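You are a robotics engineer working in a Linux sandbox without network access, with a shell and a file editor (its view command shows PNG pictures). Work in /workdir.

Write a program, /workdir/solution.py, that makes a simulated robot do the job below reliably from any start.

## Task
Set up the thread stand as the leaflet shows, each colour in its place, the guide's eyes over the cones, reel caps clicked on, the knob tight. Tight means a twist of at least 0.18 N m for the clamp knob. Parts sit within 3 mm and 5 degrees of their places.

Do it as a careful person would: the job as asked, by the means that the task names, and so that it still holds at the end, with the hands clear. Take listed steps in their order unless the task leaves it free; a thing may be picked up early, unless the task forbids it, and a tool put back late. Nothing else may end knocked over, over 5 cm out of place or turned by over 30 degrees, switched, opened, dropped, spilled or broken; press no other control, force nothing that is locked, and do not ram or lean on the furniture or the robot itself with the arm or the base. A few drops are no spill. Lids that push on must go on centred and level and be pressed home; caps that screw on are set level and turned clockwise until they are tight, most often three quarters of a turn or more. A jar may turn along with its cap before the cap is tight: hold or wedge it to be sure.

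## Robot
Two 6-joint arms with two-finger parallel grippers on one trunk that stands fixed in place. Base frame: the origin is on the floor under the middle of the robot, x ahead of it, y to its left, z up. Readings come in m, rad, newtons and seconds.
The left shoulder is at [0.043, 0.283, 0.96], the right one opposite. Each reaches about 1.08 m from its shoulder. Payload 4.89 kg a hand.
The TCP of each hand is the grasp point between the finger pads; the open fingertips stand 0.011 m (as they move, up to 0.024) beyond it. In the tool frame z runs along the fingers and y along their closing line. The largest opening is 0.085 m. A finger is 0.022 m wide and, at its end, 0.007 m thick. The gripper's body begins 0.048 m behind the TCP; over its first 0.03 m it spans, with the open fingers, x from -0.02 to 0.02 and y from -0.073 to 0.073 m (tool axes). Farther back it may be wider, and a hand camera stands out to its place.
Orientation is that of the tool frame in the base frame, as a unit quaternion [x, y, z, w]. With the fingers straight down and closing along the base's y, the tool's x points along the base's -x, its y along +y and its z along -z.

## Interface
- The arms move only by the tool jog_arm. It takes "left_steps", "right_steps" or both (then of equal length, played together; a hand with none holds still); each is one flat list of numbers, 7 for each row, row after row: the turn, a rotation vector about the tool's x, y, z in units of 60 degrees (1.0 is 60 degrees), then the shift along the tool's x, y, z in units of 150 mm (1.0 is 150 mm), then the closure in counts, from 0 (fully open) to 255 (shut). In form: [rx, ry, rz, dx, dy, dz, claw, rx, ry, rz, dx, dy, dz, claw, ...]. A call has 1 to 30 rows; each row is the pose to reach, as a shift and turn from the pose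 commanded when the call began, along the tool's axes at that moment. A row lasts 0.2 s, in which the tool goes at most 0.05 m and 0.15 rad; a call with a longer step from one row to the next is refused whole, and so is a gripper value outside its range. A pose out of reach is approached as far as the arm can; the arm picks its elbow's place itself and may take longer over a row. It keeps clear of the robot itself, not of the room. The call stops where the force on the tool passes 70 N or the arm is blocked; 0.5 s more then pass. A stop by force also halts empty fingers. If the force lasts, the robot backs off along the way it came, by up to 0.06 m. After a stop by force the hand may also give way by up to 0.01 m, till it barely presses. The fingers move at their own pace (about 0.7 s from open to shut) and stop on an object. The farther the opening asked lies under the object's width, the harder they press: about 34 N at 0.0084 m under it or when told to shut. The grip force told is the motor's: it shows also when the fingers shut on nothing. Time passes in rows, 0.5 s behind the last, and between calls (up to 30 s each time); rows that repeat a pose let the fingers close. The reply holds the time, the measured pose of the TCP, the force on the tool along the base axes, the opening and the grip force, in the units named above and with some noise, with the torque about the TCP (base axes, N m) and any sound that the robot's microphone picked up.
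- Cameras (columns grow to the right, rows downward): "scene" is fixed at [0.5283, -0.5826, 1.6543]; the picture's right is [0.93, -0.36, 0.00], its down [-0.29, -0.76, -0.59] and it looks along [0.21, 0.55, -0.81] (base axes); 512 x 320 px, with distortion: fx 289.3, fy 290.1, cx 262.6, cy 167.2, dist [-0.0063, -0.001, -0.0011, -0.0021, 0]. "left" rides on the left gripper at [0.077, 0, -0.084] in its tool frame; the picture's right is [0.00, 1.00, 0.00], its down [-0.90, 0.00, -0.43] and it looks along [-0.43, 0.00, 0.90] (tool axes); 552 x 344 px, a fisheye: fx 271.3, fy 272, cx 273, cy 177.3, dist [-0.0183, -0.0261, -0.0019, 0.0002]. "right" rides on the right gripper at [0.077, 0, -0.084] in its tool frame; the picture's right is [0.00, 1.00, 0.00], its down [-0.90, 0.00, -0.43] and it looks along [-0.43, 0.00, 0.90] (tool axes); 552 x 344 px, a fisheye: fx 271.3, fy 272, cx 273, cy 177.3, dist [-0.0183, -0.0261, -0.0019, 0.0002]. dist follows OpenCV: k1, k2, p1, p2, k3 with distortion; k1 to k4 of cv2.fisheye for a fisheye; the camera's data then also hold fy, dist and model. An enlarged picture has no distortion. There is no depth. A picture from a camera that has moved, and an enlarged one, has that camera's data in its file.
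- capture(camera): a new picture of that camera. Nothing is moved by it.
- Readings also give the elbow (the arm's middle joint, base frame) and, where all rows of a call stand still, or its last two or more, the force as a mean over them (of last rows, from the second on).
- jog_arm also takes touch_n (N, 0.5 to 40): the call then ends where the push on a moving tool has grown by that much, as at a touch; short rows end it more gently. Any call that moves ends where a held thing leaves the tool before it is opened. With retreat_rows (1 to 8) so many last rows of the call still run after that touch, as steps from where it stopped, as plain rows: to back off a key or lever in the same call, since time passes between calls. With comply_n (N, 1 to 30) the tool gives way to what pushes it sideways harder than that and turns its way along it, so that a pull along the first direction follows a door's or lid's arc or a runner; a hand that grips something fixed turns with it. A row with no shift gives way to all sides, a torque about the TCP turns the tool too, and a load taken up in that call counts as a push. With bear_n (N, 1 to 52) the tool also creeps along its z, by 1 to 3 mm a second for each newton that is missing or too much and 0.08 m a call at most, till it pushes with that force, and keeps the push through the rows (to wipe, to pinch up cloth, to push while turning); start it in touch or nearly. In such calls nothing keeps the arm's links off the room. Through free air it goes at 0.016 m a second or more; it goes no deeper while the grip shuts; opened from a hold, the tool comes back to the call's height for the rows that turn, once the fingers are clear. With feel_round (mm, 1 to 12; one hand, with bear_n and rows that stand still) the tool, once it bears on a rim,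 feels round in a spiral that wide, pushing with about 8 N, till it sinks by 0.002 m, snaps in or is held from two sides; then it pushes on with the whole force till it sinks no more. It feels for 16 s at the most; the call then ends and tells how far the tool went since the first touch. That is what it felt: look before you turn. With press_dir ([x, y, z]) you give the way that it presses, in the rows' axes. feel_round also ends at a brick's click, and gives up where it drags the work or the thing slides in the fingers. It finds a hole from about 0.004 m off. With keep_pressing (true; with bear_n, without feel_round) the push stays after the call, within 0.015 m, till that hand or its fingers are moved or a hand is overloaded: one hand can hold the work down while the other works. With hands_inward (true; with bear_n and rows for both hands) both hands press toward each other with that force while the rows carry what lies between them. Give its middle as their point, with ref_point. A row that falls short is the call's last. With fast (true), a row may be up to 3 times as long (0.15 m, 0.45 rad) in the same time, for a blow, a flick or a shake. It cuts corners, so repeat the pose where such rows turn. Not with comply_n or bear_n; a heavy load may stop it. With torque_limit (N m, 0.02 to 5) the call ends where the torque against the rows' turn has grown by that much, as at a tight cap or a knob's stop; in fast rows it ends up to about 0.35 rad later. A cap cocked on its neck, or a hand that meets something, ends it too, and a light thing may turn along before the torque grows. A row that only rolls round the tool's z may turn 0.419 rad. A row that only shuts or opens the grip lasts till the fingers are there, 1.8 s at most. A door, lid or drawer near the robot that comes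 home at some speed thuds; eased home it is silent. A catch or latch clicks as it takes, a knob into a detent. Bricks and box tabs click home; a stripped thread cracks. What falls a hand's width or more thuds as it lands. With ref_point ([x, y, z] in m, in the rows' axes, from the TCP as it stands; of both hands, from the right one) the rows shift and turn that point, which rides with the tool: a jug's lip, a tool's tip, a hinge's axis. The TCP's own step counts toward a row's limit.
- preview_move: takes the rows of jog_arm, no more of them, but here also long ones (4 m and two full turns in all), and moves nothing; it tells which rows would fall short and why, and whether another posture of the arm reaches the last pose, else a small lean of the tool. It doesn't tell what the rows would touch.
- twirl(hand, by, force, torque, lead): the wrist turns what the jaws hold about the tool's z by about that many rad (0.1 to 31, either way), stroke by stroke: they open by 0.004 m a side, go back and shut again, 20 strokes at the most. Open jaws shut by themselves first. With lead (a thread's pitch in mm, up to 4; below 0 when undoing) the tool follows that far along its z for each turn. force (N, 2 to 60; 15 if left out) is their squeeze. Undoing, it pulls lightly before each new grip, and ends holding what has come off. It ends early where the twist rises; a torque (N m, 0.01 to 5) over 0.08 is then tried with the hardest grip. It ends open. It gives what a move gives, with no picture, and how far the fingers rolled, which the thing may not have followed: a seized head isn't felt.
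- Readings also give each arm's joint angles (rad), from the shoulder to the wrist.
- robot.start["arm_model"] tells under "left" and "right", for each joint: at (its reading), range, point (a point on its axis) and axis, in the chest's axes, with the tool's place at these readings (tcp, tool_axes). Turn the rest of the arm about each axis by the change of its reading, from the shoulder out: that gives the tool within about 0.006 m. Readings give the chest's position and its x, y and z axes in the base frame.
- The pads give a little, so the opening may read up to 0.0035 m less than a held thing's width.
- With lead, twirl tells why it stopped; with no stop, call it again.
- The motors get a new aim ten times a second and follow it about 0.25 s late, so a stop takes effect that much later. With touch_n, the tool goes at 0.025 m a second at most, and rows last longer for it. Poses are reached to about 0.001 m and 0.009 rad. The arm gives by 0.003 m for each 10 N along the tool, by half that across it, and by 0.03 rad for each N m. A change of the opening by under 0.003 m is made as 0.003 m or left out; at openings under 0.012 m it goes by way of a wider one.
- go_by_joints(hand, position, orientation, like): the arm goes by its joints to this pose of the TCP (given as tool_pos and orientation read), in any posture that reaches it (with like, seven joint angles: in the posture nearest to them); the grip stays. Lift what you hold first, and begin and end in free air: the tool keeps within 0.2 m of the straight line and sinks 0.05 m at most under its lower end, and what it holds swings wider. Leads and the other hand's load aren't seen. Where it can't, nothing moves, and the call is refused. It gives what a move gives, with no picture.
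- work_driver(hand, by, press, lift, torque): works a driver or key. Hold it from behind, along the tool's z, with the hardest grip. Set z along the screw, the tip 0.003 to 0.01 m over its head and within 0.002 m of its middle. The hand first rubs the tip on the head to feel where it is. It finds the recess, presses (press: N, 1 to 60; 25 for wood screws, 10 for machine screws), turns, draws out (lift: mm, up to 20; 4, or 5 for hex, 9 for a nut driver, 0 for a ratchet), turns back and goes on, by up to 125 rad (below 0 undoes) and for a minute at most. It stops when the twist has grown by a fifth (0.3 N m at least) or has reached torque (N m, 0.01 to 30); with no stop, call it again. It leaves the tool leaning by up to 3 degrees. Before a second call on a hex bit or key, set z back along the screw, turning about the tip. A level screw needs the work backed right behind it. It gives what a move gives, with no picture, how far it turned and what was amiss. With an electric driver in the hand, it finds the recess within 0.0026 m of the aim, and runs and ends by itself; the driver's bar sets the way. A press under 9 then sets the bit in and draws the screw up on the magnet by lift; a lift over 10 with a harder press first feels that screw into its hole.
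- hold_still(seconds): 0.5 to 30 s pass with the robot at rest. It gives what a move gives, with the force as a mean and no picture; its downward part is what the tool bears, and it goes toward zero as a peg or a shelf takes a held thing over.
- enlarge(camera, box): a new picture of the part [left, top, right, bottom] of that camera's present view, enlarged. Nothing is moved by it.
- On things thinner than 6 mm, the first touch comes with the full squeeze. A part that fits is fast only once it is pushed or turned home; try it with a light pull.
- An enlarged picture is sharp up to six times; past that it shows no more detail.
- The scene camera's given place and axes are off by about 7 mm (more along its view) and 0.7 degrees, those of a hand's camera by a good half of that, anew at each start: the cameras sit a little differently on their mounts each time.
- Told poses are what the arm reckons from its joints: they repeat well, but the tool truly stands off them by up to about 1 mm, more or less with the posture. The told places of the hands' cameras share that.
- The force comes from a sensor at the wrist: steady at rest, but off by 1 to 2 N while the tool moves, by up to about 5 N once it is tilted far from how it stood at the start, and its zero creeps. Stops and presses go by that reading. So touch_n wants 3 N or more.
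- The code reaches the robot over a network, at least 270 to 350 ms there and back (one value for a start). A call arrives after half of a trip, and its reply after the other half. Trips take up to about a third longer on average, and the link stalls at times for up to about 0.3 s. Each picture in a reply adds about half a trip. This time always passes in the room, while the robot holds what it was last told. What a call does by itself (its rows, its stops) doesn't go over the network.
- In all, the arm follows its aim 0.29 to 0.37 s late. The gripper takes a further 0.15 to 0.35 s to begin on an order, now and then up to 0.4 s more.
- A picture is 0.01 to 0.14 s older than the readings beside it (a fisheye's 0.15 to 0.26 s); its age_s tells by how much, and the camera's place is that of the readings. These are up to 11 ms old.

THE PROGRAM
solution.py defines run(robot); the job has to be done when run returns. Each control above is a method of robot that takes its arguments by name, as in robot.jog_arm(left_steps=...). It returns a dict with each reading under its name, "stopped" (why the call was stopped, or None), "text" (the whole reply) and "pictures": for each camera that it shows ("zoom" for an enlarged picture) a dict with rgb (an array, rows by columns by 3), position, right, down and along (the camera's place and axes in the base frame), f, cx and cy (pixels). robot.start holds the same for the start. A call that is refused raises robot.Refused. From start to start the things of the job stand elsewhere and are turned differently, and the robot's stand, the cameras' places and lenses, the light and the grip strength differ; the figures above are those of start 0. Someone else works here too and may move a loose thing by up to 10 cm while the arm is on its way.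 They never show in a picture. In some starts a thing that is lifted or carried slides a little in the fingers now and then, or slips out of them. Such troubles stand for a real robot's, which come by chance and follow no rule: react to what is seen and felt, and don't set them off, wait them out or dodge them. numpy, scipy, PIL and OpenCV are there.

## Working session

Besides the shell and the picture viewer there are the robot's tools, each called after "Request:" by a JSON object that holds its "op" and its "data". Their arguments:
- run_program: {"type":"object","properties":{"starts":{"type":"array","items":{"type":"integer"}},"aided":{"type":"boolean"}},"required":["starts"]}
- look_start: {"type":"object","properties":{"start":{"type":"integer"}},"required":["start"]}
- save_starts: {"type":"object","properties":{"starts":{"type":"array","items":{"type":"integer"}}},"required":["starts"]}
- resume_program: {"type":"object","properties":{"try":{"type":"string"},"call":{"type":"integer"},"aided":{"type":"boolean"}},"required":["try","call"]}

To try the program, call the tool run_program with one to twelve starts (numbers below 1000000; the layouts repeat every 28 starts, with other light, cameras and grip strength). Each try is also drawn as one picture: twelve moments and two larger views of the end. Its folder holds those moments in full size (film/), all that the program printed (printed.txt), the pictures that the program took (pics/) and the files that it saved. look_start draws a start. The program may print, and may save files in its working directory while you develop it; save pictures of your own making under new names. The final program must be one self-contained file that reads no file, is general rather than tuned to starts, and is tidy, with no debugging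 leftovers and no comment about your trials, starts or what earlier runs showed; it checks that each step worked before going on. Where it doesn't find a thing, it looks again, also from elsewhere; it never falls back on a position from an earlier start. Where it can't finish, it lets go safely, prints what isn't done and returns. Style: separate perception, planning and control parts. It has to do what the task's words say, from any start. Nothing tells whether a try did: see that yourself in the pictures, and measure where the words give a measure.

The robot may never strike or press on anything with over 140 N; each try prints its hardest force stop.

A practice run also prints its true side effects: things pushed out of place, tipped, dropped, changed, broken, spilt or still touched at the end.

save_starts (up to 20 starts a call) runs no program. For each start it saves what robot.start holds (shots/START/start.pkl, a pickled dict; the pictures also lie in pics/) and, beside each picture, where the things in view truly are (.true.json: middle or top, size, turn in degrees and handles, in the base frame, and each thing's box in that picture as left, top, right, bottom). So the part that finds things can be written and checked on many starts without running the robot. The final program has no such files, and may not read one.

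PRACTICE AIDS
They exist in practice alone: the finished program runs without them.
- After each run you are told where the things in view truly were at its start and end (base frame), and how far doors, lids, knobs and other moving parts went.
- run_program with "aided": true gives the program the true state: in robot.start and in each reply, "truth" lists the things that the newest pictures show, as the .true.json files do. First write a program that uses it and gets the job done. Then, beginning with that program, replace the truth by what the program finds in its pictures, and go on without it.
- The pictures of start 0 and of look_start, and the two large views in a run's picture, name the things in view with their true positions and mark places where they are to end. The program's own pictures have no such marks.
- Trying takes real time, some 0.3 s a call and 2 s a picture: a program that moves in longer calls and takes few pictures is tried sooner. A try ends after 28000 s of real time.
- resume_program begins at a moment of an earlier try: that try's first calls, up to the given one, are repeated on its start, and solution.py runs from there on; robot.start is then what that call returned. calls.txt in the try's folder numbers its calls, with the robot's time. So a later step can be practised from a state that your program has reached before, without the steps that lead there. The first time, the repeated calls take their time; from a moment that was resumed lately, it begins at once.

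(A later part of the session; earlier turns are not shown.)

```bash
cd /workdir; cat dev/e_job.py
```

```text
# ======================================================================================
# The job
# ======================================================================================

OVER_PARTS, OVER_MAST = 0.135, 0.25  # heights over the table that clear the loose parts, and the mast
ATTEMPTS, MOST_MOVES = 9, 6
SEATED = 0.003  # a part that stops no higher than this over its seat is home
TIGHT, GENTLE = 0.34, 0.07  # N m: what the knob is tightened with, and what cannot loosen it
MOST_TURNS = 11
DRAG_LIMIT = 22  # N: more than it takes to slide the base
# Sets of views of the table: the camera's place (y toward the hand's own side), azimuth and lean in degrees.
LOOKOUTS = [[((0.56, 0.14, 1.25), 0, 14), ((0.56, 0.42, 1.25), 0, 14)],
            [((0.72, 0.52, 1.22), -65, 4), ((0.66, 0.08, 1.22), 35, 0)],
            [((0.68, 0.32, 1.20), -20, 20), ((0.50, 0.25, 1.20), 10, -5)]]


class Job:
    """What is known of the table, and the steps that change it."""

    def __init__(self, robot):
        self.arms = {hand: Arm(robot, hand) for hand in HANDS}
        self.busy = None
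        self.things = []
        self.places = []
        self.filled = {}  # the part that is mounted at each place
        self.clicked = set()  # the places at which a cap was heard to click on
        self.top = None
        self.plan = None
        self.objections = 0  # how often the present step may still be broken off because something has been moved
        self.trouble_spot = None
        JOB.append(self); self.info = ""  # DEV

    def one(self, kind):
        return next((thing for thing in self.things if thing.kind == kind), None)

    @property
    def mounted(self):
        return list(self.filled.values())

    @property
    def loose(self):
        return [thing for thing in self.things if thing.kind != "base" and thing not in self.mounted]

    @property
    def holding(self):
        return next((arm for arm in self.arms.values() if arm.held), None)

    # ---- Getting about

    def travel(self, arm, goal, headroom=OVER_MAST):
        arm.move(plan_route(arm.body, arm.aim, goal, self.things, headroom))

    def park(self, arm):
        self.travel(arm, Pose([0.42, SIDE[arm.hand] * 0.5, 1.12], tool_axes(0, 0)))

    def engage(self, hand):
        """Gives that arm, after the other one has got out of its way."""
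        if self.busy not in (None, hand):
            self.park(self.arms[self.busy])
        self.busy = hand
        return self.arms[hand]

    # ---- Looking

    def overview(self, lookouts):
        views = []
        for hand in sorted(HANDS[::-1], key=lambda hand: hand != self.busy):
            arm = self.engage(hand)
            for place, azimuth, lean in lookouts:
                axes = tool_axes(SIDE[hand] * azimuth * DEG, lean * DEG)
                goal = Pose(np.array(place) * [1, SIDE[hand], 1] - axes @ CAMERA_PLACE, axes)
                if arm.held:
                    goal = goal.raised(max(TABLE_HEIGHT + OVER_MAST + arm.body.depth(goal) - goal.p[2], 0))
                else:
                    arm.set_opening(WIDEST)
                self.travel(arm, within_reach(hand, goal))
                views.append(arm.look(past_load=True))
        return views

    def close_views(self, base):
        views = []
        for hand in sorted(HANDS, key=lambda hand: hand != self.busy):
            arm = self.engage(hand)
            for distance in (0.34, 0.38, 0.42, 0.46):
                goal = within_reach(hand, viewpoint(base.pose.p, distance, -SIDE[hand] * 85 * DEG, 10 * DEG))
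                if arm.body.room(goal, skin_of(self.things)) > 0.04:
                    break
            self.travel(arm, goal)
            views.append(arm.look(MEDIUM))
        return views

    def survey(self):
        """Calibrates the cameras on the base, finds the kit and reads its places off the leaflet."""
        mounts = [arm.mount for arm in self.arms.values()]
        for lookouts in [LOOKOUTS[0]] + LOOKOUTS:
            for mount in mounts:
                mount[:] = 0
            views = self.overview(lookouts)
            self.top = table_top(views)
            base = find_base(views, self.top)
            if not base or calibrate(base, views, mounts) < 0.7:
                continue
            self.things = [base]
            self.take_stock(views)
            support = calibrate(base, views + self.close_views(base), mounts, self.things[1:])
            say("calibrated %.2f" % support, base.pose.p, "%.1f" % (base.pose.yaw / DEG), mm(mounts[0]), mm(mounts[1]))  # DEV
            if support > 0.78:
                break
        else:
            raise Setback("the base could not be made out")
        for lookouts in LOOKOUTS[1:] + [None]:
            self.take_stock(views)
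            leaflet = self.one("leaflet")
            cones = leaflet and read_colours(leaflet, views, CONE_COLOURS, CONE_DRAWINGS)
            reels = leaflet and read_colours(leaflet, views, REEL_COLOURS, REEL_DRAWINGS)
            if cones and reels and not self.missing():
                self.places = assembly_places(cones, reels)
                return
            say("survey again:", self.missing(), cones, reels)  # DEV
            if lookouts:
                views = views[-4:] * bool(self.missing()) + self.overview(lookouts)
        raise Setback(f"not made out: {', '.join(self.missing()) or 'the colours on the leaflet'}")

    def missing(self):
        """The kinds of which fewer are accounted for than the kit has."""
        known = [thing.kind for thing in self.things] + [arm.held.kind for arm in self.arms.values() if arm.held]
        return [kind for kind, count in EXPECTED.items() for _ in range(count - known.count(kind))]

    def look_closely(self, target, subject=None):
        arm = self.engage("left" if target[1] > 0 else "right")
        arm.set_opening(WIDEST)
        views = []
        for tool in vantage_points(arm.hand, target, self.things, subject):
            self.travel(arm, tool, OVER_PARTS)
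            views.append(arm.look())
        return views

    def examine(self, kind, patches):
        """Looks closely at patches that may be a part of that kind, however it lies; tells whether one of them is."""
        best = Fit(None)
        for patch in patches:
            fit = locate_fallen(kind, patch, self.look_closely(patch.p), self.things)
            say("   examined", kind, "sup %.2f" % fit.support, fit.count, fit.pose.p, "tilt %.0f" % (fit.pose.tilt / DEG))  # DEV
            if fit.support > 0.6 and fit.count > 40 and not overlaps(Thing(kind, fit.pose), self.things):
                best = max(best, fit, key=Fit.weight)
            if best.support > 0.72 and best.count > 80:
                break
        if best.count:
            self.things.append(Thing(kind, best.pose))
        return best.count > 0

    def take_stock(self, views, closely=False):
        """Keeps the loose things that are still where they were, and looks for the others.

        Parts that may have fallen over are told from afar by their colour alone and then looked at `closely`.
        """
        for thing in self.loose:
            fit = locate_loose(thing, views, self.things)
            if fit.support > least_support(thing.kind):
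                thing.pose = fit.pose
            elif fit.count > 20:
                self.things.remove(thing)
        for kind in dict.fromkeys(self.missing()):
            if kind == "mast":
                self.things += find_standing_mast(views, self.things, self.trouble_spot if closely else None)
            elif not (closely and kind in FALLEN):
                self.things += find(kind, self.missing().count(kind), views, self.things, self.top)
        for kind in [kind for kind in self.missing() if closely and kind in FALLEN]:
            self.examine(kind, traces(kind, views, self.things, self.top, self.trouble_spot))
        for t in self.things: note("   ", t.kind, t.pose.p, "%.0f" % (t.pose.yaw / DEG))  # DEV

    def look_round(self, wanted):
        """Looks over the table anew, from other places too as long as something is not found."""
        for lookouts in LOOKOUTS:
            views = self.overview(lookouts)
            base = self.one("base")
            fit = locate_loose(base, views, self.things)
            if fit.support < 0.7:
                found = find_base(views, self.top, base, self.mounted)
                if found:
                    self.move_base(found.pose)
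                    fit = locate_loose(base, views, self.things)
            self.move_base(fit.pose)
            self.take_stock(views, closely=not self.holding)
            say("   looked round: base %.2f" % fit.support, "missing", self.missing())  # DEV
            if fit.support > 0.45 and not set(self.missing()) - {"block", "leaflet"}:
                return
        if wanted in self.missing() and not any(thing.kind == wanted for thing in self.loose):
            raise Failure(f"the {wanted} is not to be found")

    def move_base(self, pose):
        base = self.one("base")
        for thing in self.mounted:
            thing.pose = pose * base.pose.inverse() * thing.pose
        base.pose = pose

    def track(self, kind, view, hiding=()):
        """Brings the pose of a host up to date."""
        host = self.one(kind)
        yaws = np.arange(-7, 8) * DEG if kind == "guide" else (0.0,)
        fit = fit_pose(host, [view], self.things + list(hiding), HOST_SPREADS[kind], 0.005, yaws)
        note("track", kind, show(fit, host.pose))  # DEV
        if fit.count < 20:
            return
        if fit.support < 0.5:
            raise Setback(f"the {kind} is not where it was")
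        if kind == "base":
            self.move_base(fit.pose)
        else:
            host.pose = fit.pose

    def watch(self, view, place, hiding=()):
        """Objects if something has turned up, or gone from its place, near where the hand is going."""
        things = self.things + list(hiding)
        near = [thing for thing in self.loose if thing.kind != "leaflet" and abs(thing.pose.p[2] - TABLE_HEIGHT) < 0.009
                and np.linalg.norm((thing.pose.p - place)[:2]) < 0.25]
        if self.objections and (strangers(view, things, place, self.top) > 0.0004
                                or any(vanished(thing, view, things) for thing in near)):
            self.objections -= 1
            raise Setback("something has been moved")

    # ---- Taking a part

    def refit(self, part, view):
        """Brings the pose of the part up to date, and minds its neighbours."""
        fit = locate_loose(part, [view], self.things)
        note("refit", part.kind, show(fit, part.pose))  # DEV
        if fit.count >= (60 if part.toppled else 20):
            if fit.support < least_support(part.kind) - 0.1 * part.toppled:
                self.things.remove(part)
                raise Setback(f"the {part.kind} is not where it was")
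            turned = abs(wrap(fit.pose.yaw - part.pose.yaw)) > 1
            part.pose = fit.pose
            if turned:
                raise Setback(f"the {part.kind} stands the other way round")
        self.watch(view, part.middle)

    def grasp(self, plan, relocate):
        """Shuts the fingers on a part; `relocate` brings its pose up to date from the views on the way down."""
        arm, part = self.engage(plan.hand), plan.part
        arm.set_opening(plan.grip.to_take)
        grasp = part.pose * plan.take
        lowest = grasp.p[2] - arm.body.depth(grasp)
        over, high = part.skin()[:, 2].max() + 0.02 - lowest, TABLE_HEIGHT + OVER_PARTS - lowest
        self.travel(arm, within_reach(arm.hand, grasp.raised(max(over, high))), OVER_PARTS)
        relocate(arm.look())
        if high > over + 0.02:
            arm.move(glide(arm.aim, within_reach(arm.hand, (part.pose * plan.take).raised(over)), 0.02))
            relocate(arm.look(MEDIUM))
        grasp = part.pose * plan.take
        arm.move(glide(arm.aim, within_reach(arm.hand, grasp.raised(over - 0.012))))
        arm.approach(grasp)
        arm.grip(0)
        if not -0.004 < arm.opening - plan.grip.width < 0.003:
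            arm.grip(plan.grip.to_take)
            raise Setback(f"the fingers did not close on the {part.kind}")
        return arm

    def draw_base(self, _):
        """Slides the base a little nearer by its socket, if one of its places would be too hard to reach."""
        base = self.one("base")
        plan = plan_slide(base, self.places, self.things)
        if not plan:
            return
        say("slide", mm(plan.place.seat.p - base.pose.p), plan.hand, plan.grip.width)  # DEV
        arm = self.grasp(plan, lambda view: self.track("base", view))
        start, goal = arm.tool, arm.aim.shifted((plan.place.seat.p - base.pose.p) * [1, 1, 0])
        blocked = arm.feel_along(glide(arm.aim, goal, 0.004) + [goal], DRAG_LIMIT)
        self.move_base(base.pose.shifted((arm.tool.p - start.p) * [1, 1, 0]))
        arm.grip(plan.grip.to_take)
        arm.aim = arm.tool
        arm.rise(CONE_PIN_TOP)
        view = arm.look()
        self.move_base(locate_loose(base, [view], self.things).pose)
        self.track("base", view)
        say("slid", blocked, mm(plan.place.seat.p - base.pose.p), "%.1f" % (base.pose.yaw / DEG))  # DEV
        if blocked:
            raise Setback("the base does not slide freely")

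    def take(self, plan):
        part = plan.part
        arm = self.grasp(plan, lambda view: self.refit(part, view))
        in_hand = arm.tool.inverse() * part.pose
        arm.held = Thing(part.kind, in_hand.shifted([0, -in_hand.apply(plan.grip.point)[1], 0]))
        self.things.remove(part)
        self.plan = plan
        seat = plan.place.pose(self.things)
        on_host = np.linalg.norm((part.pose.p - seat.p)[:2]) < 0.01
        arm.rise(max(LIFT * (0.5 + 0.5 * (part.kind == "mast")),
                     on_host * (seat.p[2] + plan.place.rise + 0.01 - part.pose.p[2])), 0.01)

    # ---- Putting it in its place

    def still_holds(self, arm):
        if arm.held and arm.opening < self.plan.grip.width - 0.005:
            arm.held = None
        return arm.held is not None

    def sight(self, arm, place, height_known=False):
        """Looks at the part in the fingers and at its host; gives the tool's pose that seats the part."""
        if not self.still_holds(arm):
            raise Setback(f"the {place.kind} has slipped from the fingers")
        if place.kind == "mast":
            arm.held.pose = squared(arm.held.pose)
        view = arm.look()
        fit = locate_held(arm.held, view, self.things, height_known)
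        note("held", place.kind, show(fit, arm.load.pose), "in tool", mm(view.tool.local(fit.pose.p) - arm.held.pose.p))  # DEV
        if fit.support > 0.45:
            arm.held.pose = view.tool.inverse() * fit.pose
        if place.host:
            self.track(place.host, view, [arm.load])
        seat, yaw = place.pose(self.things).p, arm.load.pose.yaw
        self.watch(view, seat, [arm.load])
        if place.host and place.kind in PERIODS:
            yaw += wrap(self.one("base").pose.yaw - yaw, PERIODS[place.kind])
        return Pose(seat, yaw_turn(yaw)) * arm.held.pose.inverse()

    def lower(self, arm, goal, top, bottom, marks, force=5.0):
        """Lowers the part from `top` toward `bottom` over its seat till it touches; gives the height reached."""
        arm.feel_along([goal.raised(height) for height in descent(top, bottom, marks)], force)
        return arm.tool.p[2] - goal.p[2]

    def enter(self, arm, place, goal, bottom):
        """Sets the part onto its host, trying beside the aim where it meets the rim; gives the height reached."""
        for tries, shift in enumerate([np.zeros(3)] + search_pattern(azimuth_of(goal))):
            aim, top = goal.shifted(shift), max(place.rise + 0.004, arm.aim.p[2] - goal.p[2])
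            arm.move([aim.raised(top)])
            height = self.lower(arm, aim, top, bottom, (place.rise, bottom + 0.006))
            note("enter", tries, mm(shift), "height", mm(height))  # DEV
            if not place.host or height < place.rise - BITES.get(place.kind, 0.006):
                self.tries = tries  # DEV
                return goal, height
            if tries:
                arm.rise(0.004)
            else:
                goal = self.sight_again(arm, place, place.rise - height)
        raise Setback(f"the {place.kind} does not go on")

    def sight_again(self, arm, place, higher):
        """The part has met its host's top, which tells that it is so much higher in the fingers than was thought."""
        arm.held.pose = arm.tool.inverse() * slide_along_sight(arm.load.pose, arm.tool, higher)
        arm.rise(HOVER)
        arm.move([arm.aim.shifted(self.sidestep(place))])
        return self.sight(arm, place, height_known=True)

    def sidestep(self, place):
        """The guide would hide the mast, so it is looked at from beside it."""
        return -0.035 * self.one("base").pose.R[:, 1] * (place.host == "mast")

    def press_home(self, arm, place, goal, height):
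        """Brings a part that is on its host the rest of the way down."""
        if place.kind == "cap":
            for force in (15, 24, 32):
                arm.bear_down(force, 4)
                if arm.heard("snap"):
                    self.clicked.add(place)
                    return
            raise Setback("the cap does not click on")
        for _ in range(3):
            if height < SEATED + self.plan.drop:
                return
            arm.aim = arm.tool
            eased = Pose([*arm.aim.p[:2], goal.p[2]], arm.aim.R)
            height = self.lower(arm, eased, height, self.plan.drop or -0.006, (0,), 8.0)
            note("press", mm(height))  # DEV
        if height > place.rise - 0.015 and place.kind == "mast":
            raise Setback("the mast does not go down")

    def let_go(self, arm, pose):
        """Leaves the part, which should now be at that pose, and lifts the hand clear of it."""
        part = Thing(arm.held.kind, pose)
        arm.grip(self.plan.grip.to_leave)
        arm.aim, arm.held = arm.tool, None
        self.things.append(part)
        arm.rise(max(part.skin()[:, 2].max() + 0.02 - (arm.aim.p[2] - arm.body.depth(arm.aim)), 0.02))
        return part

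    def put(self, arm):
        """Sets the held part down as planned; gives it, and whether it was felt to reach its seat."""
        plan, place = self.plan, self.plan.place
        hover = (place.pose(self.things) * plan.put).raised(place.hover)
        self.travel(arm, hover.shifted(self.sidestep(place)), OVER_PARTS)
        goal, plan.offered = self.sight(arm, place), True
        goal, height = self.enter(arm, place, goal, plan.drop or -0.007)
        first = height  # DEV
        if place.host and place.kind != "knob":
            self.press_home(arm, place, goal, height)
        self.info = "%s %s%d tries %d h %.1f>%.1f" % (place.kind, arm.hand[0], round(np.arcsin(-plan.take.R[2, 0]) / DEG), self.tries, 1000 * first, 1000 * (arm.tool.p[2] - goal.p[2]))  # DEV
        felt_home = arm.tool.p[2] - goal.p[2] < SEATED
        return self.let_go(arm, goal * arm.held.pose), felt_home

    def turn_over(self, arm):
        """Sets a part that had toppled down in its new way, and looks how it has settled."""
        goal = self.plan.place.seat * self.plan.put
        self.travel(arm, goal.raised(HOVER), OVER_PARTS)
        self.lower(arm, goal, HOVER, -0.002, (0,), 4.0)
        part = self.let_go(arm, arm.load.pose)
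        self.things.remove(part)
        if not self.examine(part.kind, [trace_of(part)]):
            raise Setback(f"the {part.kind} has not stayed where it was set down")

    def confirm(self, part, place, views, felt_home):
        """Counts the part as mounted if the views show it in its place; gives where they show it, if anywhere."""
        for view in views:
            self.track("base", view)
        seat = Pose(place.pose(self.things).p, part.pose.R)
        fit = locate_seated(Thing(part.kind, seat), place.rise, views, [t for t in self.things if t is not part])
        off = seat.inverse() * fit.pose
        say(self.info, "| sup %.2f" % fit.support, fit.count, mm(off.p), "tilt %.1f yaw %.1f" % (off.tilt / DEG, off.yaw / DEG))  # DEV
        self.info = "again"  # DEV
        if fit.count < 25 or fit.support < (0.6 if felt_home else 0.68):
            return None
        highest = 0.01 if part.kind in ("knob", "mast") else SEATED + 0.002 * felt_home
        fast = part.kind != "cap" or place in self.clicked
        if fast and np.linalg.norm(off.p[:2]) < 0.004 and off.p[2] < highest and off.tilt < 5 * DEG:
            part.pose = fit.pose if part.kind == "guide" else place.pose(self.things)
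            self.filled[place] = part
        return fit.pose

    def examine_place(self, part, place, felt_home=False):
        """Takes a close look at a part that is thought to be at its place: it sits, is stuck or is not there."""
        shown = self.confirm(part, place, self.look_closely(part.middle, part), felt_home)
        if not shown:
            self.things.remove(part)
        elif place not in self.filled:
            part.pose = shown

    def check(self, arm, part, place, felt_home):
        """Looks whether the part sits in its place, from elsewhere too if that leaves doubt."""
        self.confirm(part, place, [arm.look()], felt_home)
        if place not in self.filled:
            self.examine_place(part, place, felt_home)
        if place not in self.filled:
            raise Setback(f"the {part.kind} does not sit in its place")

    def fit_part(self, place):
        """One try at a step of the leaflet; the part may have to be stood up or brought nearer first."""
        for moves in itertools.count():
            if place in self.filled:
                return
            if moves == MOST_MOVES:
                raise Setback(f"the {place.kind} could not be brought to its place")
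            if not self.holding:
                plan = plan_step(place, self.loose, self.things, self.top)
                if not plan:
                    raise Setback(f"there is no way to bring the {place.kind} to its place")
                note("==", place.kind, plan.hand, "cost %.1f" % plan.cost, plan.grip, plan.drop, plan.place.host)  # DEV
                self.take(plan)
            elif not self.plan.turning:
                self.plan = replan_put(self.plan, self.holding.held, place, self.things, self.top)
            arm = self.engage(self.plan.hand)
            if self.plan.turning:
                self.turn_over(arm)
                continue
            part, felt_home = self.put(arm)
            if self.plan.place is place:
                self.check(arm, part, place, felt_home)
            else: say("staged", self.info)  # DEV

    # ---- The knob

    def inspect_knob(self, arm, place):
        """Looks at the top of the mast; gives the knob's height over the guide and the guide's turn on the base."""
        view, knob = arm.look(), self.one("knob")
        self.track("base", view)
        self.track("guide", view)
        seat = Pose(self.one("guide").pose.apply(GUIDE_TOP * UP))
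        fit = locate_seated(Thing("knob", seat), 0.01, [view], [t for t in self.things if t is not knob])
        note("knob", show(fit, seat))  # DEV
        if fit.support < least_support("knob"):
            del self.filled[place]
            raise Setback("the knob is not on the mast")
        knob.pose = Pose([*(seat.p + fit.pose.p)[:2] / 2, seat.p[2]])
        say("knob height %.1f, guide askew %.1f" % (1000 * (fit.pose.p[2] - seat.p[2]), wrap(self.one("guide").pose.yaw - self.one("base").pose.yaw) / DEG))  # DEV
        return fit.pose.p[2] - seat.p[2], wrap(self.one("guide").pose.yaw - self.one("base").pose.yaw)

    def go_to_knob(self, place):
        """Brings the open hand over the knob; gives the arm and the strokes that it can make there."""
        self.fit_part(place)
        strokes = plan_strokes(self.one("knob"), self.things)
        if not strokes:
            raise Setback("there is no way to turn the knob")
        arm = self.engage(strokes.hand)
        arm.set_opening(KNOB_GRIP.to_take)
        self.travel(arm, (Pose(self.one("knob").pose.p) * strokes.tool).raised(LIFT), OVER_PARTS)
        return arm, strokes

    def straddle_knob(self, arm, strokes):
        """Lowers the open fingers round the knob; gives its axis and the tool's pose."""
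        axis = self.one("knob").pose.p
        start = Pose(axis) * strokes.tool
        arm.move([start.raised(0.026)])
        arm.approach(start)
        return axis, start

    def tighten(self, place):
        """Screws the knob down stroke by stroke; once it binds, it is wrenched tight."""
        arm, strokes = self.go_to_knob(place)
        binding = self.inspect_knob(arm, place)[0] < 0.0015
        axis, start = self.straddle_knob(arm, strokes)
        turned, limit = 0.0, 0.55 * TIGHT
        while not (binding and arm.wrench(axis, -20 * DEG, TIGHT)):
            if binding:
                limit = min(limit + 0.1 * TIGHT, TIGHT)
            else:
                arm.grip(0)
            if abs(arm.opening - KNOB_GRIP.width) > 0.004 or turned > MOST_TURNS * 2 * np.pi:
                arm.grip(KNOB_GRIP.to_take)
                raise Setback("the knob does not get tight")
            binding = not binding and bool(arm.swing(axis, -strokes.sweep, 0.13, torque_limit=limit))
            swept = wrap(azimuth_of(start) - azimuth_of(arm.tool))
            turned += swept
            note("stroke %.0f" % (swept / DEG), binding)  # DEV
            arm.grip(KNOB_GRIP.width + 0.012)
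            arm.swing(axis, swept, 0.135)
            arm.follow([start])
        say("tight after %.2f turns" % (turned / 2 / np.pi))  # DEV
        arm.grip(KNOB_GRIP.to_take)
        arm.rise(LIFT)
        if self.inspect_knob(arm, place)[0] > 0.0035:
            raise Setback("the knob is not down on the guide")

    def straighten(self, place):
        """Tightening turns the guide as far as the mast has play; the mast is turned back, with little torque."""
        arm, strokes = self.go_to_knob(place)
        askew = self.inspect_knob(arm, place)[1]
        for _ in range(3):
            if abs(askew) < 1.5 * DEG:
                return
            axis, start = self.straddle_knob(arm, strokes)
            play_used_up = arm.wrench(axis, -askew, GENTLE)
            arm.grip(KNOB_GRIP.to_take)
            arm.move([start.raised(LIFT)])
            askew = self.inspect_knob(arm, place)[1]
            if play_used_up and abs(askew) < 3 * DEG:
                return
        if abs(askew) > 4 * DEG:
            raise Setback("the guide stands askew")

    # ---- The whole

    def persist(self, action, place):
        """Does a step; after a setback it frees the hand, looks over the table and tries again."""
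        self.objections = 2
        for attempt in range(ATTEMPTS):
            try:
                if attempt:
                    self.back_off()
                    self.look_for_lost(place)
                    self.look_round(place.kind)
                return action(place)
            except Setback as setback:
                print(f"{place.kind}: {setback}")
                note("SETBACK", setback)  # DEV
        raise Failure(f"the {place.kind} could not be fitted")

    def back_off(self):
        arm = self.arms[self.busy]
        self.still_holds(arm)
        arm.aim, self.trouble_spot = arm.tool, arm.tool.p
        arm.follow([within_reach(arm.hand, pose) for pose in glide(arm.aim, arm.aim.raised(LIFT), 0.01)])

    def look_for_lost(self, place):
        """A part that is lost right over its place may have dropped into it."""
        seat = place.pose(self.things).p
        if place.kind in self.missing() and not self.holding and np.linalg.norm((self.trouble_spot - seat)[:2]) < 0.05:
            self.things.append(Thing(place.kind, Pose(seat, self.one("base").pose.R)))
            self.examine_place(self.things[-1], place)

    def withdraw(self):
        """Sets down what a hand still holds, and takes the hands away."""
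        for arm in sorted(self.arms.values(), key=lambda arm: arm.hand != self.busy):
            if self.still_holds(arm) and self.plan.turning:
                self.turn_over(self.engage(arm.hand))
            elif arm.held:
                self.objections = 0
                self.plan = replan_put(self.plan, arm.held, None, self.things, self.top)
                self.put(self.engage(arm.hand))
        if self.busy:
            self.park(self.arms[self.busy])


def run(robot):
    job = Job(robot)
    to_do = ["find the kit"]
    try:
        job.survey()
        first, last = job.places[0], job.places[-1]
        steps = ([("bring the base within reach", job.draw_base, first)]
                 + [(f"fit the {place.kind}", job.fit_part, place) for place in job.places]
                 + [("tighten the knob", job.tighten, last), ("straighten the guide", job.straighten, last)])
        to_do = [name for name, _, _ in steps]
        for _, action, place in steps:
            job.persist(action, place)
            to_do.pop(0)
    except (Setback, Failure, robot.Refused) as reason:
        print(f"Stopped: {reason}. Not done: {', '.join(to_do)}.")
    try:
        job.withdraw()
    except (Setback, robot.Refused) as reason:
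        print(f"The hands could not be taken away: {reason}.")
    if not to_do:
        print("The thread stand is set up.")
```

```bash
cd /workdir; cat dev/b_perception.py | sed -n 1,400p
```

```text
# ======================================================================================
# Perception
# ======================================================================================

TABLE_HEIGHT = 0.74
WOOD = np.float32([0.62, 0.472, 0.35])  # the table's colour, which sets the white balance
COLOURS = {  # spans of hue (degrees), saturation and value
    "wood": ((15, 38), (0.28, 0.65), (0.2, 9)), "tan": ((31, 44), (0.28, 0.58), (0.42, 9)),
    "teal": ((160, 200), (0.25, 1), (0.2, 9)), "pink": ((315, 346), (0.26, 1), (0.3, 9)),
    "red": ((347, 372), (0.5, 1), (0.2, 9)), "yellow": ((40, 62), (0.58, 1), (0.3, 9)),
    "blue": ((208, 242), (0.42, 1), (0.2, 9)), "green": ((100, 156), (0.22, 1), (0.12, 9)),
    "purple": ((250, 302), (0.22, 1), (0.12, 9)),
    "white": ((0, 360), (0, 0.2), (0.47, 9)), "black": ((0, 360), (0, 0.27), (0, 0.42)),
    "grey": ((0, 360), (0, 0.24), (0.3, 9)),
}


class View:
    """An enlarged (pinhole) picture from a hand's camera."""

    def __init__(self, picture, tool, opening, mount, load=None):
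        axes = np.column_stack([picture[key] for key in ("right", "down", "along")])
        u, _, vt = np.linalg.svd(axes)
        self.told = Pose(picture["position"], u @ vt)
        self.tool, self.opening, self.mount, self.load = tool, opening, mount, load
        self.f, self.centre = picture["f"], np.array([picture["cx"], picture["cy"]])
        self.rgb = np.asarray(picture["rgb"], np.float32) / 255
        self.size = np.array(self.rgb.shape[1::-1])
        self._slopes, self._colours, self._hand_mask = {}, None, (None, None)

    @property
    def camera(self):
        """Where the camera truly is: the told pose, corrected by the error of its mount."""
        return self.told * Pose(self.mount[:3], turn(self.mount[3:]))

    def project(self, points, camera=None):
        local = (camera or self.camera).local(points)
        return self.f * local[..., :2] / np.maximum(local[..., 2:], 1e-3) + self.centre

    def contains(self, pixels, margin):
        return ((pixels >= margin) & (pixels < self.size - margin)).all(axis=-1)

    def pixel_size(self, point):
        return max(self.camera.local(point)[2], 0.03) / self.f

    def sample(self, image, pixels):
        """Values of an image at pixels (rows by columns by 2); zero outside of it."""
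        pixels = np.clip(pixels, -9, 9999).astype(np.float32)
        return cv2.remap(image, pixels[..., 0], pixels[..., 1], cv2.INTER_LINEAR)

    def slopes(self, blur):
        """Colour gradients along the columns and along the rows."""
        if blur not in self._slopes:
            lab = cv2.cvtColor(self.rgb, cv2.COLOR_RGB2Lab) * np.float32([1, 1.5, 1.5])
            lab = cv2.GaussianBlur(lab, (0, 0), blur)
            self._slopes[blur] = [cv2.Sobel(lab, -1, *order, scale=blur / 8) for order in ((1, 0), (0, 1))]
        return self._slopes[blur]

    def edge_strength(self, pixels, normals, blur):
        """Colour change across an edge; pixels is points by trials by 2, normals points by 2."""
        across = sum(self.sample(slope, pixels) * normals[:, i, None, None].astype(np.float32)
                     for i, slope in enumerate(self.slopes(blur)))
        return np.linalg.norm(across, axis=-1)

    def colour(self, name):
        """1 where the picture shows that colour."""
        if self._colours is None:
            rgb = cv2.GaussianBlur(self.rgb, (0, 0), 0.8)
            hue, saturation, value = cv2.split(cv2.cvtColor(rgb, cv2.COLOR_RGB2HSV))
            wooden = (hue > 10) & (hue < 45) & (saturation > 0.25) & (value > 0.2)
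            if wooden.mean() > 0.04:
                rgb = rgb * (WOOD / np.median(rgb[wooden], axis=0))
            self._colours = cv2.split(cv2.cvtColor(rgb, cv2.COLOR_RGB2HSV))
        hue, saturation, value = self._colours
        hues, saturations, values = COLOURS[name]
        return np.float32(((hue - hues[0]) % 360 <= hues[1] - hues[0])
                          & (saturation >= saturations[0]) & (saturation <= saturations[1])
                          & (value >= values[0]) & (value <= values[1]))

    def outlined(self, mask):
        """1 where the picture shows sharp edges well within the mask, and between those that lie close together."""
        sharp = (np.linalg.norm(np.dstack(self.slopes(1.0)), axis=-1) > 2.5) * cv2.erode(mask, np.ones((7, 7)))
        return cv2.morphologyEx(sharp, cv2.MORPH_CLOSE, np.ones((31, 31))) * mask

    def blank_out(self, mask, points):
        """Clears the mask where the convex hull of the points shows."""
        points = points[self.camera.local(points)[:, 2] > 0.002]
        if len(points) > 2:
            pixels = np.clip(self.project(points), -20000, 20000)
            cv2.fillConvexPoly(mask, cv2.convexHull(pixels.astype(np.int32)), 0)

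    def open_to_view(self):
        """1 where the robot's own hand, and the load that is to be overlooked, are not in the way."""
        key = self.mount.tobytes()
        if self._hand_mask[0] != key:
            margin = 0.0015 if self.mount.any() else 0.007
            mask = np.ones(self.rgb.shape[:2], np.uint8)
            for brick in finger_bricks(self.opening) + [PALM]:
                self.blank_out(mask, self.tool.apply(brick.corners(margin)))
            if self.load:
                self.blank_out(mask, (self.tool * self.load.pose).apply(BOUNDS[self.load.kind].corners(0.005)))
            self._hand_mask = (key, mask.astype(np.float32))
        return self._hand_mask[1]

    def unexplained(self, things, margin):
        """1 where neither the hand nor, within so many pixels, one of the things shows."""
        mask = np.uint8(self.open_to_view())
        for thing in things:
            for solid in SHAPES[thing.kind]:
                self.blank_out(mask, thing.pose.apply(solid.skin()))
        return np.float32(cv2.erode(mask, np.ones((2 * margin + 1, 2 * margin + 1))))

    def sees(self, points, things):
        """Which points are in the picture and hidden neither by the hand nor by the things."""
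        camera = self.camera
        pixels = self.project(points, camera)
        seen = self.contains(pixels, 5) & (self.sample(self.open_to_view(), pixels[None])[0] > 0.99)
        if seen.any():
            reach = np.r_[np.arange(0.0015, 0.03, 0.0015), np.arange(0.03, 0.26, 0.004)]
            rays = points[seen, None] + reach[:, None] * unit(camera.p - points[seen])[:, None]
            free = np.ones(len(rays), bool)
            for thing in things:
                radius = np.linalg.norm(BOUNDS[thing.kind].half)
                if np.linalg.norm(rays[::3, ::6] - thing.middle, axis=-1).min() < radius + 0.04:
                    free &= thing.distance(rays, within=0.0).min(axis=1) > -0.0004
            seen[seen] = free
        return seen


class EdgeSet:
    """Points on the edges of one body, in its own frame, as one view shows them."""

    def __init__(self, view, points, directions):
        self.view, self.points, self.directions = view, points, directions
        self.targets = self.normals = self.found = None

    @classmethod
    def of_thing(cls, view, thing, others=()):
        points, directions = thing.edges(view.camera.p)
        seen = view.sees(thing.pose.apply(points), [thing, *others])
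        return cls(view, points[seen], directions[seen])

    @classmethod
    def of_fingers(cls, view):
        lines = [line(*(np.array(edge) * [1, side, 1]), 0.0007) for edge in FINGER_EDGES for side in (1, -1)]
        points, directions = (np.vstack(part) for part in zip(*lines))
        seen = view.contains(view.project(view.tool.apply(points)), 16)
        return cls(view, points[seen], directions[seen])

    def __len__(self):
        return len(self.points)

    def projected(self, pose):
        camera = self.view.camera
        pixels = self.view.project(pose.apply(self.points), camera)
        along = unit(self.view.project(pose.apply(self.points + 1e-4 * self.directions), camera) - pixels)
        return pixels, np.c_[along[:, 1], -along[:, 0]]

    def match(self, pose, reach):
        """Finds the edge nearest to each point, within `reach` pixels across it."""
        pixels, normals = self.projected(pose)
        step = 0.5
        across = np.arange(-reach - step, reach + 1.5 * step, step)
        trials = pixels[:, None] + across[:, None] * normals[:, None]
        along = np.c_[-normals[:, 1], normals[:, 0]][:, None]
        strength = np.mean([self.view.edge_strength(trials + s * along, normals, 1.0)
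                            for s in (-1.5, 0, 1.5)], axis=0)
        middle, before, after = strength[:, 1:-1], strength[:, :-2], strength[:, 2:]
        merit = np.where((middle >= before) & (middle > after), np.sqrt(middle), 0)
        best = (merit * np.exp(-0.5 * (across[1:-1] / (0.7 * reach)) ** 2)).argmax(axis=1)
        rows = np.arange(len(best))
        a, b, c = before[rows, best], middle[rows, best], after[rows, best]
        offset = across[best + 1] + step * np.clip(0.5 * (a - c) / np.minimum(a - 2 * b + c, -1e-6), -1, 1)
        self.targets, self.normals = pixels + offset[:, None] * normals, normals
        self.found = np.where(merit[rows, best] > 0, np.clip((b - 0.7) / 1.5, 0, 1), 0)

    def misfit(self, pose):
        return ((self.view.project(pose.apply(self.points)) - self.targets) * self.normals).sum(axis=1)


def least_squares(misfit, weights, start, spread, scale):
    """Robust Gauss-Newton with a prior of the given spread round zero."""
    x = start.copy()
    free = np.flatnonzero(spread)
    prior = np.diag(spread[free] ** -2.0)
    residual = misfit(x)
    slopes = np.column_stack([(misfit(x + 1e-5 * np.eye(len(x))[i]) - residual) / 1e-5 for i in free])
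    for _ in range(6):
        weighted = slopes * (weights / (1 + (residual / scale) ** 2) ** 2)[:, None]
        normal = weighted.T @ slopes + prior
        step = -np.linalg.solve(normal, weighted.T @ residual + prior @ x[free])
        x[free] += step
        residual = residual + slopes @ step
    return x


@dataclass
class Fit:
    """A fitted pose, the share of its edge points that the pictures bear out, and how many were in view."""
    pose: Pose
    support: float = 0.0
    count: int = 0

    def weight(self):
        """Ranks fits of which different numbers of points are in view."""
        return self.support * self.count ** 0.15


def coarse_search(edge_sets, pose, frame, reach, yaws):
    """The shift in the frame's xy plane and the turn about its z that put most edge points on edges."""
    pixel = min(e.view.pixel_size(pose.p) for e in edge_sets)
    step = max(1.5 * pixel, reach / 16)
    axis = np.arange(-np.ceil(reach / step), np.ceil(reach / step) + 1) * step
    shifts = np.array([(x, y, 0) for x in axis for y in axis]) @ frame.R.T
    best = (-1.0, pose)
    for yaw in yaws:
        turned = pose.nudged([0, 0, 0, 0, 0, yaw], frame)
        score = np.zeros(len(shifts))
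        for edges in edge_sets:
            view, some = edges.view, slice(None, None, 1 + len(edges) // 130)
            blur = float(np.clip(np.round(0.6 * step / view.pixel_size(pose.p)), 1, 4))
            trials = view.project(turned.apply(edges.points[some])[:, None] + shifts)
            strength = view.edge_strength(trials, edges.projected(turned)[1][some], blur)
            score += (strength / (strength + 2.5)).mean(axis=0) * len(edges)
        score *= 1 - 0.04 * (np.linalg.norm(shifts, axis=1) / reach) ** 2 - 0.04 * (yaw / (max(yaws) or 1)) ** 2
        if score.max() > best[0]:
            best = (score.max(), turned.shifted(shifts[score.argmax()]))
    return best[1]


def fit_pose(thing, views, others, spread, reach=0.0, yaws=(0.0,), frame=None, squash=0.0):
    """Fits a thing's edges to the views.

    `spread` is the prior for its shifts along and turns about the axes of `frame` (0: fixed), by default a
    level one at its foot; `squash` that for the share by which it is narrower along the frame's z.
    With `reach`, a coarse search over that far and over `yaws` comes first.
    """
    def edges_at(pose):
        trial = Thing(thing.kind, pose)
        sets = [EdgeSet.of_thing(view, trial, [t for t in others if t is not thing]) for view in views]
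        return [edges for edges in sets if len(edges) >= 6]

    start, spread, frame = thing.pose, np.append(spread, squash), frame or Pose(thing.pose.p)
    edge_sets = edges_at(start)
    if reach and edge_sets:
        start = coarse_search(edge_sets, start, frame, reach, yaws)
        edge_sets = edges_at(start)
    if not edge_sets:
        return Fit(start)
    change, across = np.zeros(7), frame.R[:, 2] @ start.R

    def shown(x):
        return start.nudged(x[:6], frame) * Pose(R=np.eye(3) - x[6] * np.outer(across, across))

    def misfit(x):
        return np.concatenate([edges.misfit(shown(x)) for edges in edge_sets])

    for pixels in (7, 4, 3, 2.5):
        for edges in edge_sets:
            edges.match(shown(change), pixels)
        found = np.concatenate([edges.found for edges in edge_sets])
        change = least_squares(misfit, found, change, spread, 0.6 * pixels)
    return Fit(start.nudged(change[:6], frame), (found * (np.abs(misfit(change)) < 1.5)).mean(), len(found))


def base_in_view(base, view, others=()):
    """Where one view alone puts the base, even if the camera's mount is not known yet."""
    return fit_pose(base, [view], others, [0.01] * 5 + [0.03], 0.022, np.arange(-2, 3) * 1.5 * DEG)


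def calibrate(base, views, mounts, others=()):
    """Fits the base's pose and the errors of the cameras' mounts together; gives the support.

    The base, seen from afar, tells how each camera is turned; the open fingertips tell where it sits.
    """
    start = base.pose
    spread = np.r_[0.02, 0.02, 0.0006, 0, 0, 0.1, np.tile([0.005] * 3 + [0.007] * 3, len(mounts))]
    x = np.concatenate([np.zeros(6), *mounts])

    def misfit(values):
        for i, mount in enumerate(mounts):
            mount[:] = values[6 + 6 * i:12 + 6 * i]
        base.pose = start.nudged(values[:6], Pose(start.p))
        return np.concatenate([edges.misfit(base.pose) for edges in outlines]
                              + [edges.misfit(edges.view.tool) for edges in fingers])

    def adjust(scale):
        found = np.concatenate([edges.found for edges in outlines + fingers])
        values = least_squares(misfit, found, x, spread, scale)
        return values, (found * (np.abs(misfit(values)) < 1.5)).mean()

    outlines, fingers = [], []
    for view in views:
        fit = base_in_view(base, view)
        edges = EdgeSet.of_thing(view, Thing("base", fit.pose), others)
        if fit.support > 0.4 and len(edges) > 30:
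            edges.match(fit.pose, 2.5)
            outlines.append(edges)
    if len(outlines) < 2:
        return 0.0
    for scale in (30, 10, 3):
        x, support = adjust(scale)
    outlines = [edges for edges in (EdgeSet.of_thing(view, base, others) for view in views) if len(edges) > 30]
    for pixels in (24, 12, 6, 3, 2):
        fingers = [EdgeSet.of_fingers(view) for view in views]
        for edges in fingers:
            edges.match(edges.view.tool, pixels)
        for edges in outlines:
            edges.match(base.pose, min(pixels, 4))
        x, support = adjust(0.6 * pixels)
    return support


# How each kind shows from above: its colour, the height and the half sizes of that patch.
PATCHES = {
    "base": ("teal", PLATE_TOP, (0.14, 0.078)), "leaflet": ("white", 0.0, (0.21, 0.025)),
    "block": ("tan", 0.028, (0.04, 0.035)), "guide": ("white", 0.012, (0.105, 0.01)),
    "holder": ("white", 0.004, 0.028), "cushion": ("pink", 0.027, 0.018),
    "cap": ("black", 0.004, 0.014), "knob": ("black", 0.018, 0.014),
    **{f"{colour} cone": (colour, 0.04, 0.026) for colour in CONE_COLOURS},
    **{f"{colour} reel": (colour, 0.015, 0.012) for colour in REEL_COLOURS},
}
CELL = 0.004
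GRID = np.stack(np.meshgrid(np.arange(0.35, 1.4, CELL), np.arange(-0.85, 0.85, CELL), indexing="ij"), axis=-1)
LYING_FLAT = [0.01, 0.01, 0.0007, 0, 0, 0.1]


def map_of(colour, height, views, known=()):
    """The table seen from above: in what share of the views a cell, at that height, has the colour.

    Without a colour, it tells where anything at all stands out by its edges.
    """
    cells = np.dstack([GRID, np.full(GRID.shape[:2], TABLE_HEIGHT + height)])
    votes = voters = 0
    for view in views:
        pixels, free = view.project(cells), view.unexplained(known, 2) if known else view.open_to_view()
        votes = votes + view.sample(view.colour(colour) * free if colour else view.outlined(free), pixels)
        voters = voters + view.sample(free, pixels)
    return votes / np.maximum(voters, 1)


def table_top(views):
    """1 in the cells of the table's top."""
    wooden = cv2.morphologyEx(np.uint8(map_of("wood", 0, views) > 0.45), cv2.MORPH_OPEN, np.ones((5, 5)))
    top = np.zeros(wooden.shape, np.float32)
    if wooden.any():
        cv2.fillConvexPoly(top, cv2.convexHull(cv2.findNonZero(wooden)), 1)
    return top


def patch_kernel(half, yaw, border=0.012):
    """Rewards the colour within the patch and, less so, its absence round it."""
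    cells = int((np.linalg.norm(half) + 1.5 * border) / CELL) + 1
    axis = np.arange(-cells, cells + 1) * CELL
    points = np.stack(np.meshgrid(axis, axis, indexing="ij"), axis=-1) @ yaw_turn(yaw)[:2, :2]
    outside = box_distance(np.abs(points) - half) if np.ndim(half) else np.linalg.norm(points, axis=-1) - half
    patch, round_it = outside < 0, (outside > 0.002) & (outside < border)
    return np.float32(patch / patch.sum() - 0.6 * round_it / round_it.sum())


def candidates(kind, views, region, count):
    """Rough poses at which the kind's patch of colour shows, best first, with their scores."""
    colour, height, half = PATCHES[kind]
    shown = map_of(colour, height, views) * region
    yaws = np.arange(-180, 0, 4) * DEG if np.ndim(half) else [0.0]
    scores = np.array([cv2.filter2D(shown, -1, patch_kernel(half, yaw), borderType=cv2.BORDER_CONSTANT)
                       for yaw in yaws])
    best = scores.max(axis=0)
    for _ in range(count):
        cell = np.unravel_index(best.argmax(), best.shape)
        if best[cell] < 0.15:
            return
        pose = Pose([*GRID[cell], TABLE_HEIGHT], yaw_turn(yaws[scores[:, cell[0], cell[1]].argmax()]))
        if kind == "leaflet":
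            pose = pose * Pose([0, -half[1], 0.002], turn([np.pi / 2 - LEAFLET_LEAN, 0, 0]))
        yield pose, float(best[cell])
        best[np.linalg.norm(GRID - GRID[cell], axis=-1) < max(np.min(half), 0.022)] = 0


def settle(kind, pose, views, others, reach=0.012):
    """Fits a thing that stands on the table near a rough pose, trying each way round."""
    if not np.ndim(PATCHES[kind][2]):
        return fit_pose(Thing(kind, pose), views, others, LYING_FLAT[:5] + [0], reach)
    ways = {"base": (0, 180), "guide": (0, 180), "block": (0, 90)}.get(kind, (0,))
    sweep = np.linspace(-1, 1, 7) * (15 if kind == "block" else 4.5) * DEG
    fits = [fit_pose(Thing(kind, Pose(pose.p, yaw_turn(way * DEG) @ pose.R)), views, others, LYING_FLAT,
                     reach, sweep) for way in ways]
    return max(fits, key=lambda fit: fit.support)


EXPECTED = {"leaflet": 1, "base": 1, "block": 1, "mast": 1, "guide": 1, "red cone": 1, "yellow cone": 1,
            "blue cone": 1, "green reel": 1, "purple reel": 1, "holder": 3, "cushion": 1, "knob": 1, "cap": 2}
HOST_SPREADS = {"base": [0.001, 0.001, 0.0007, 0, 0, 0.004], "mast": [0.0007, 0.0007, 0.0005, 0.012, 0.012, 0.02],
                "guide": [0.002, 0.002, 0.001, 0.01, 0.01, 0.03]}


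def least_support(kind):
    """What a fit needs to be believed; wooden things stand out little from the table."""
```

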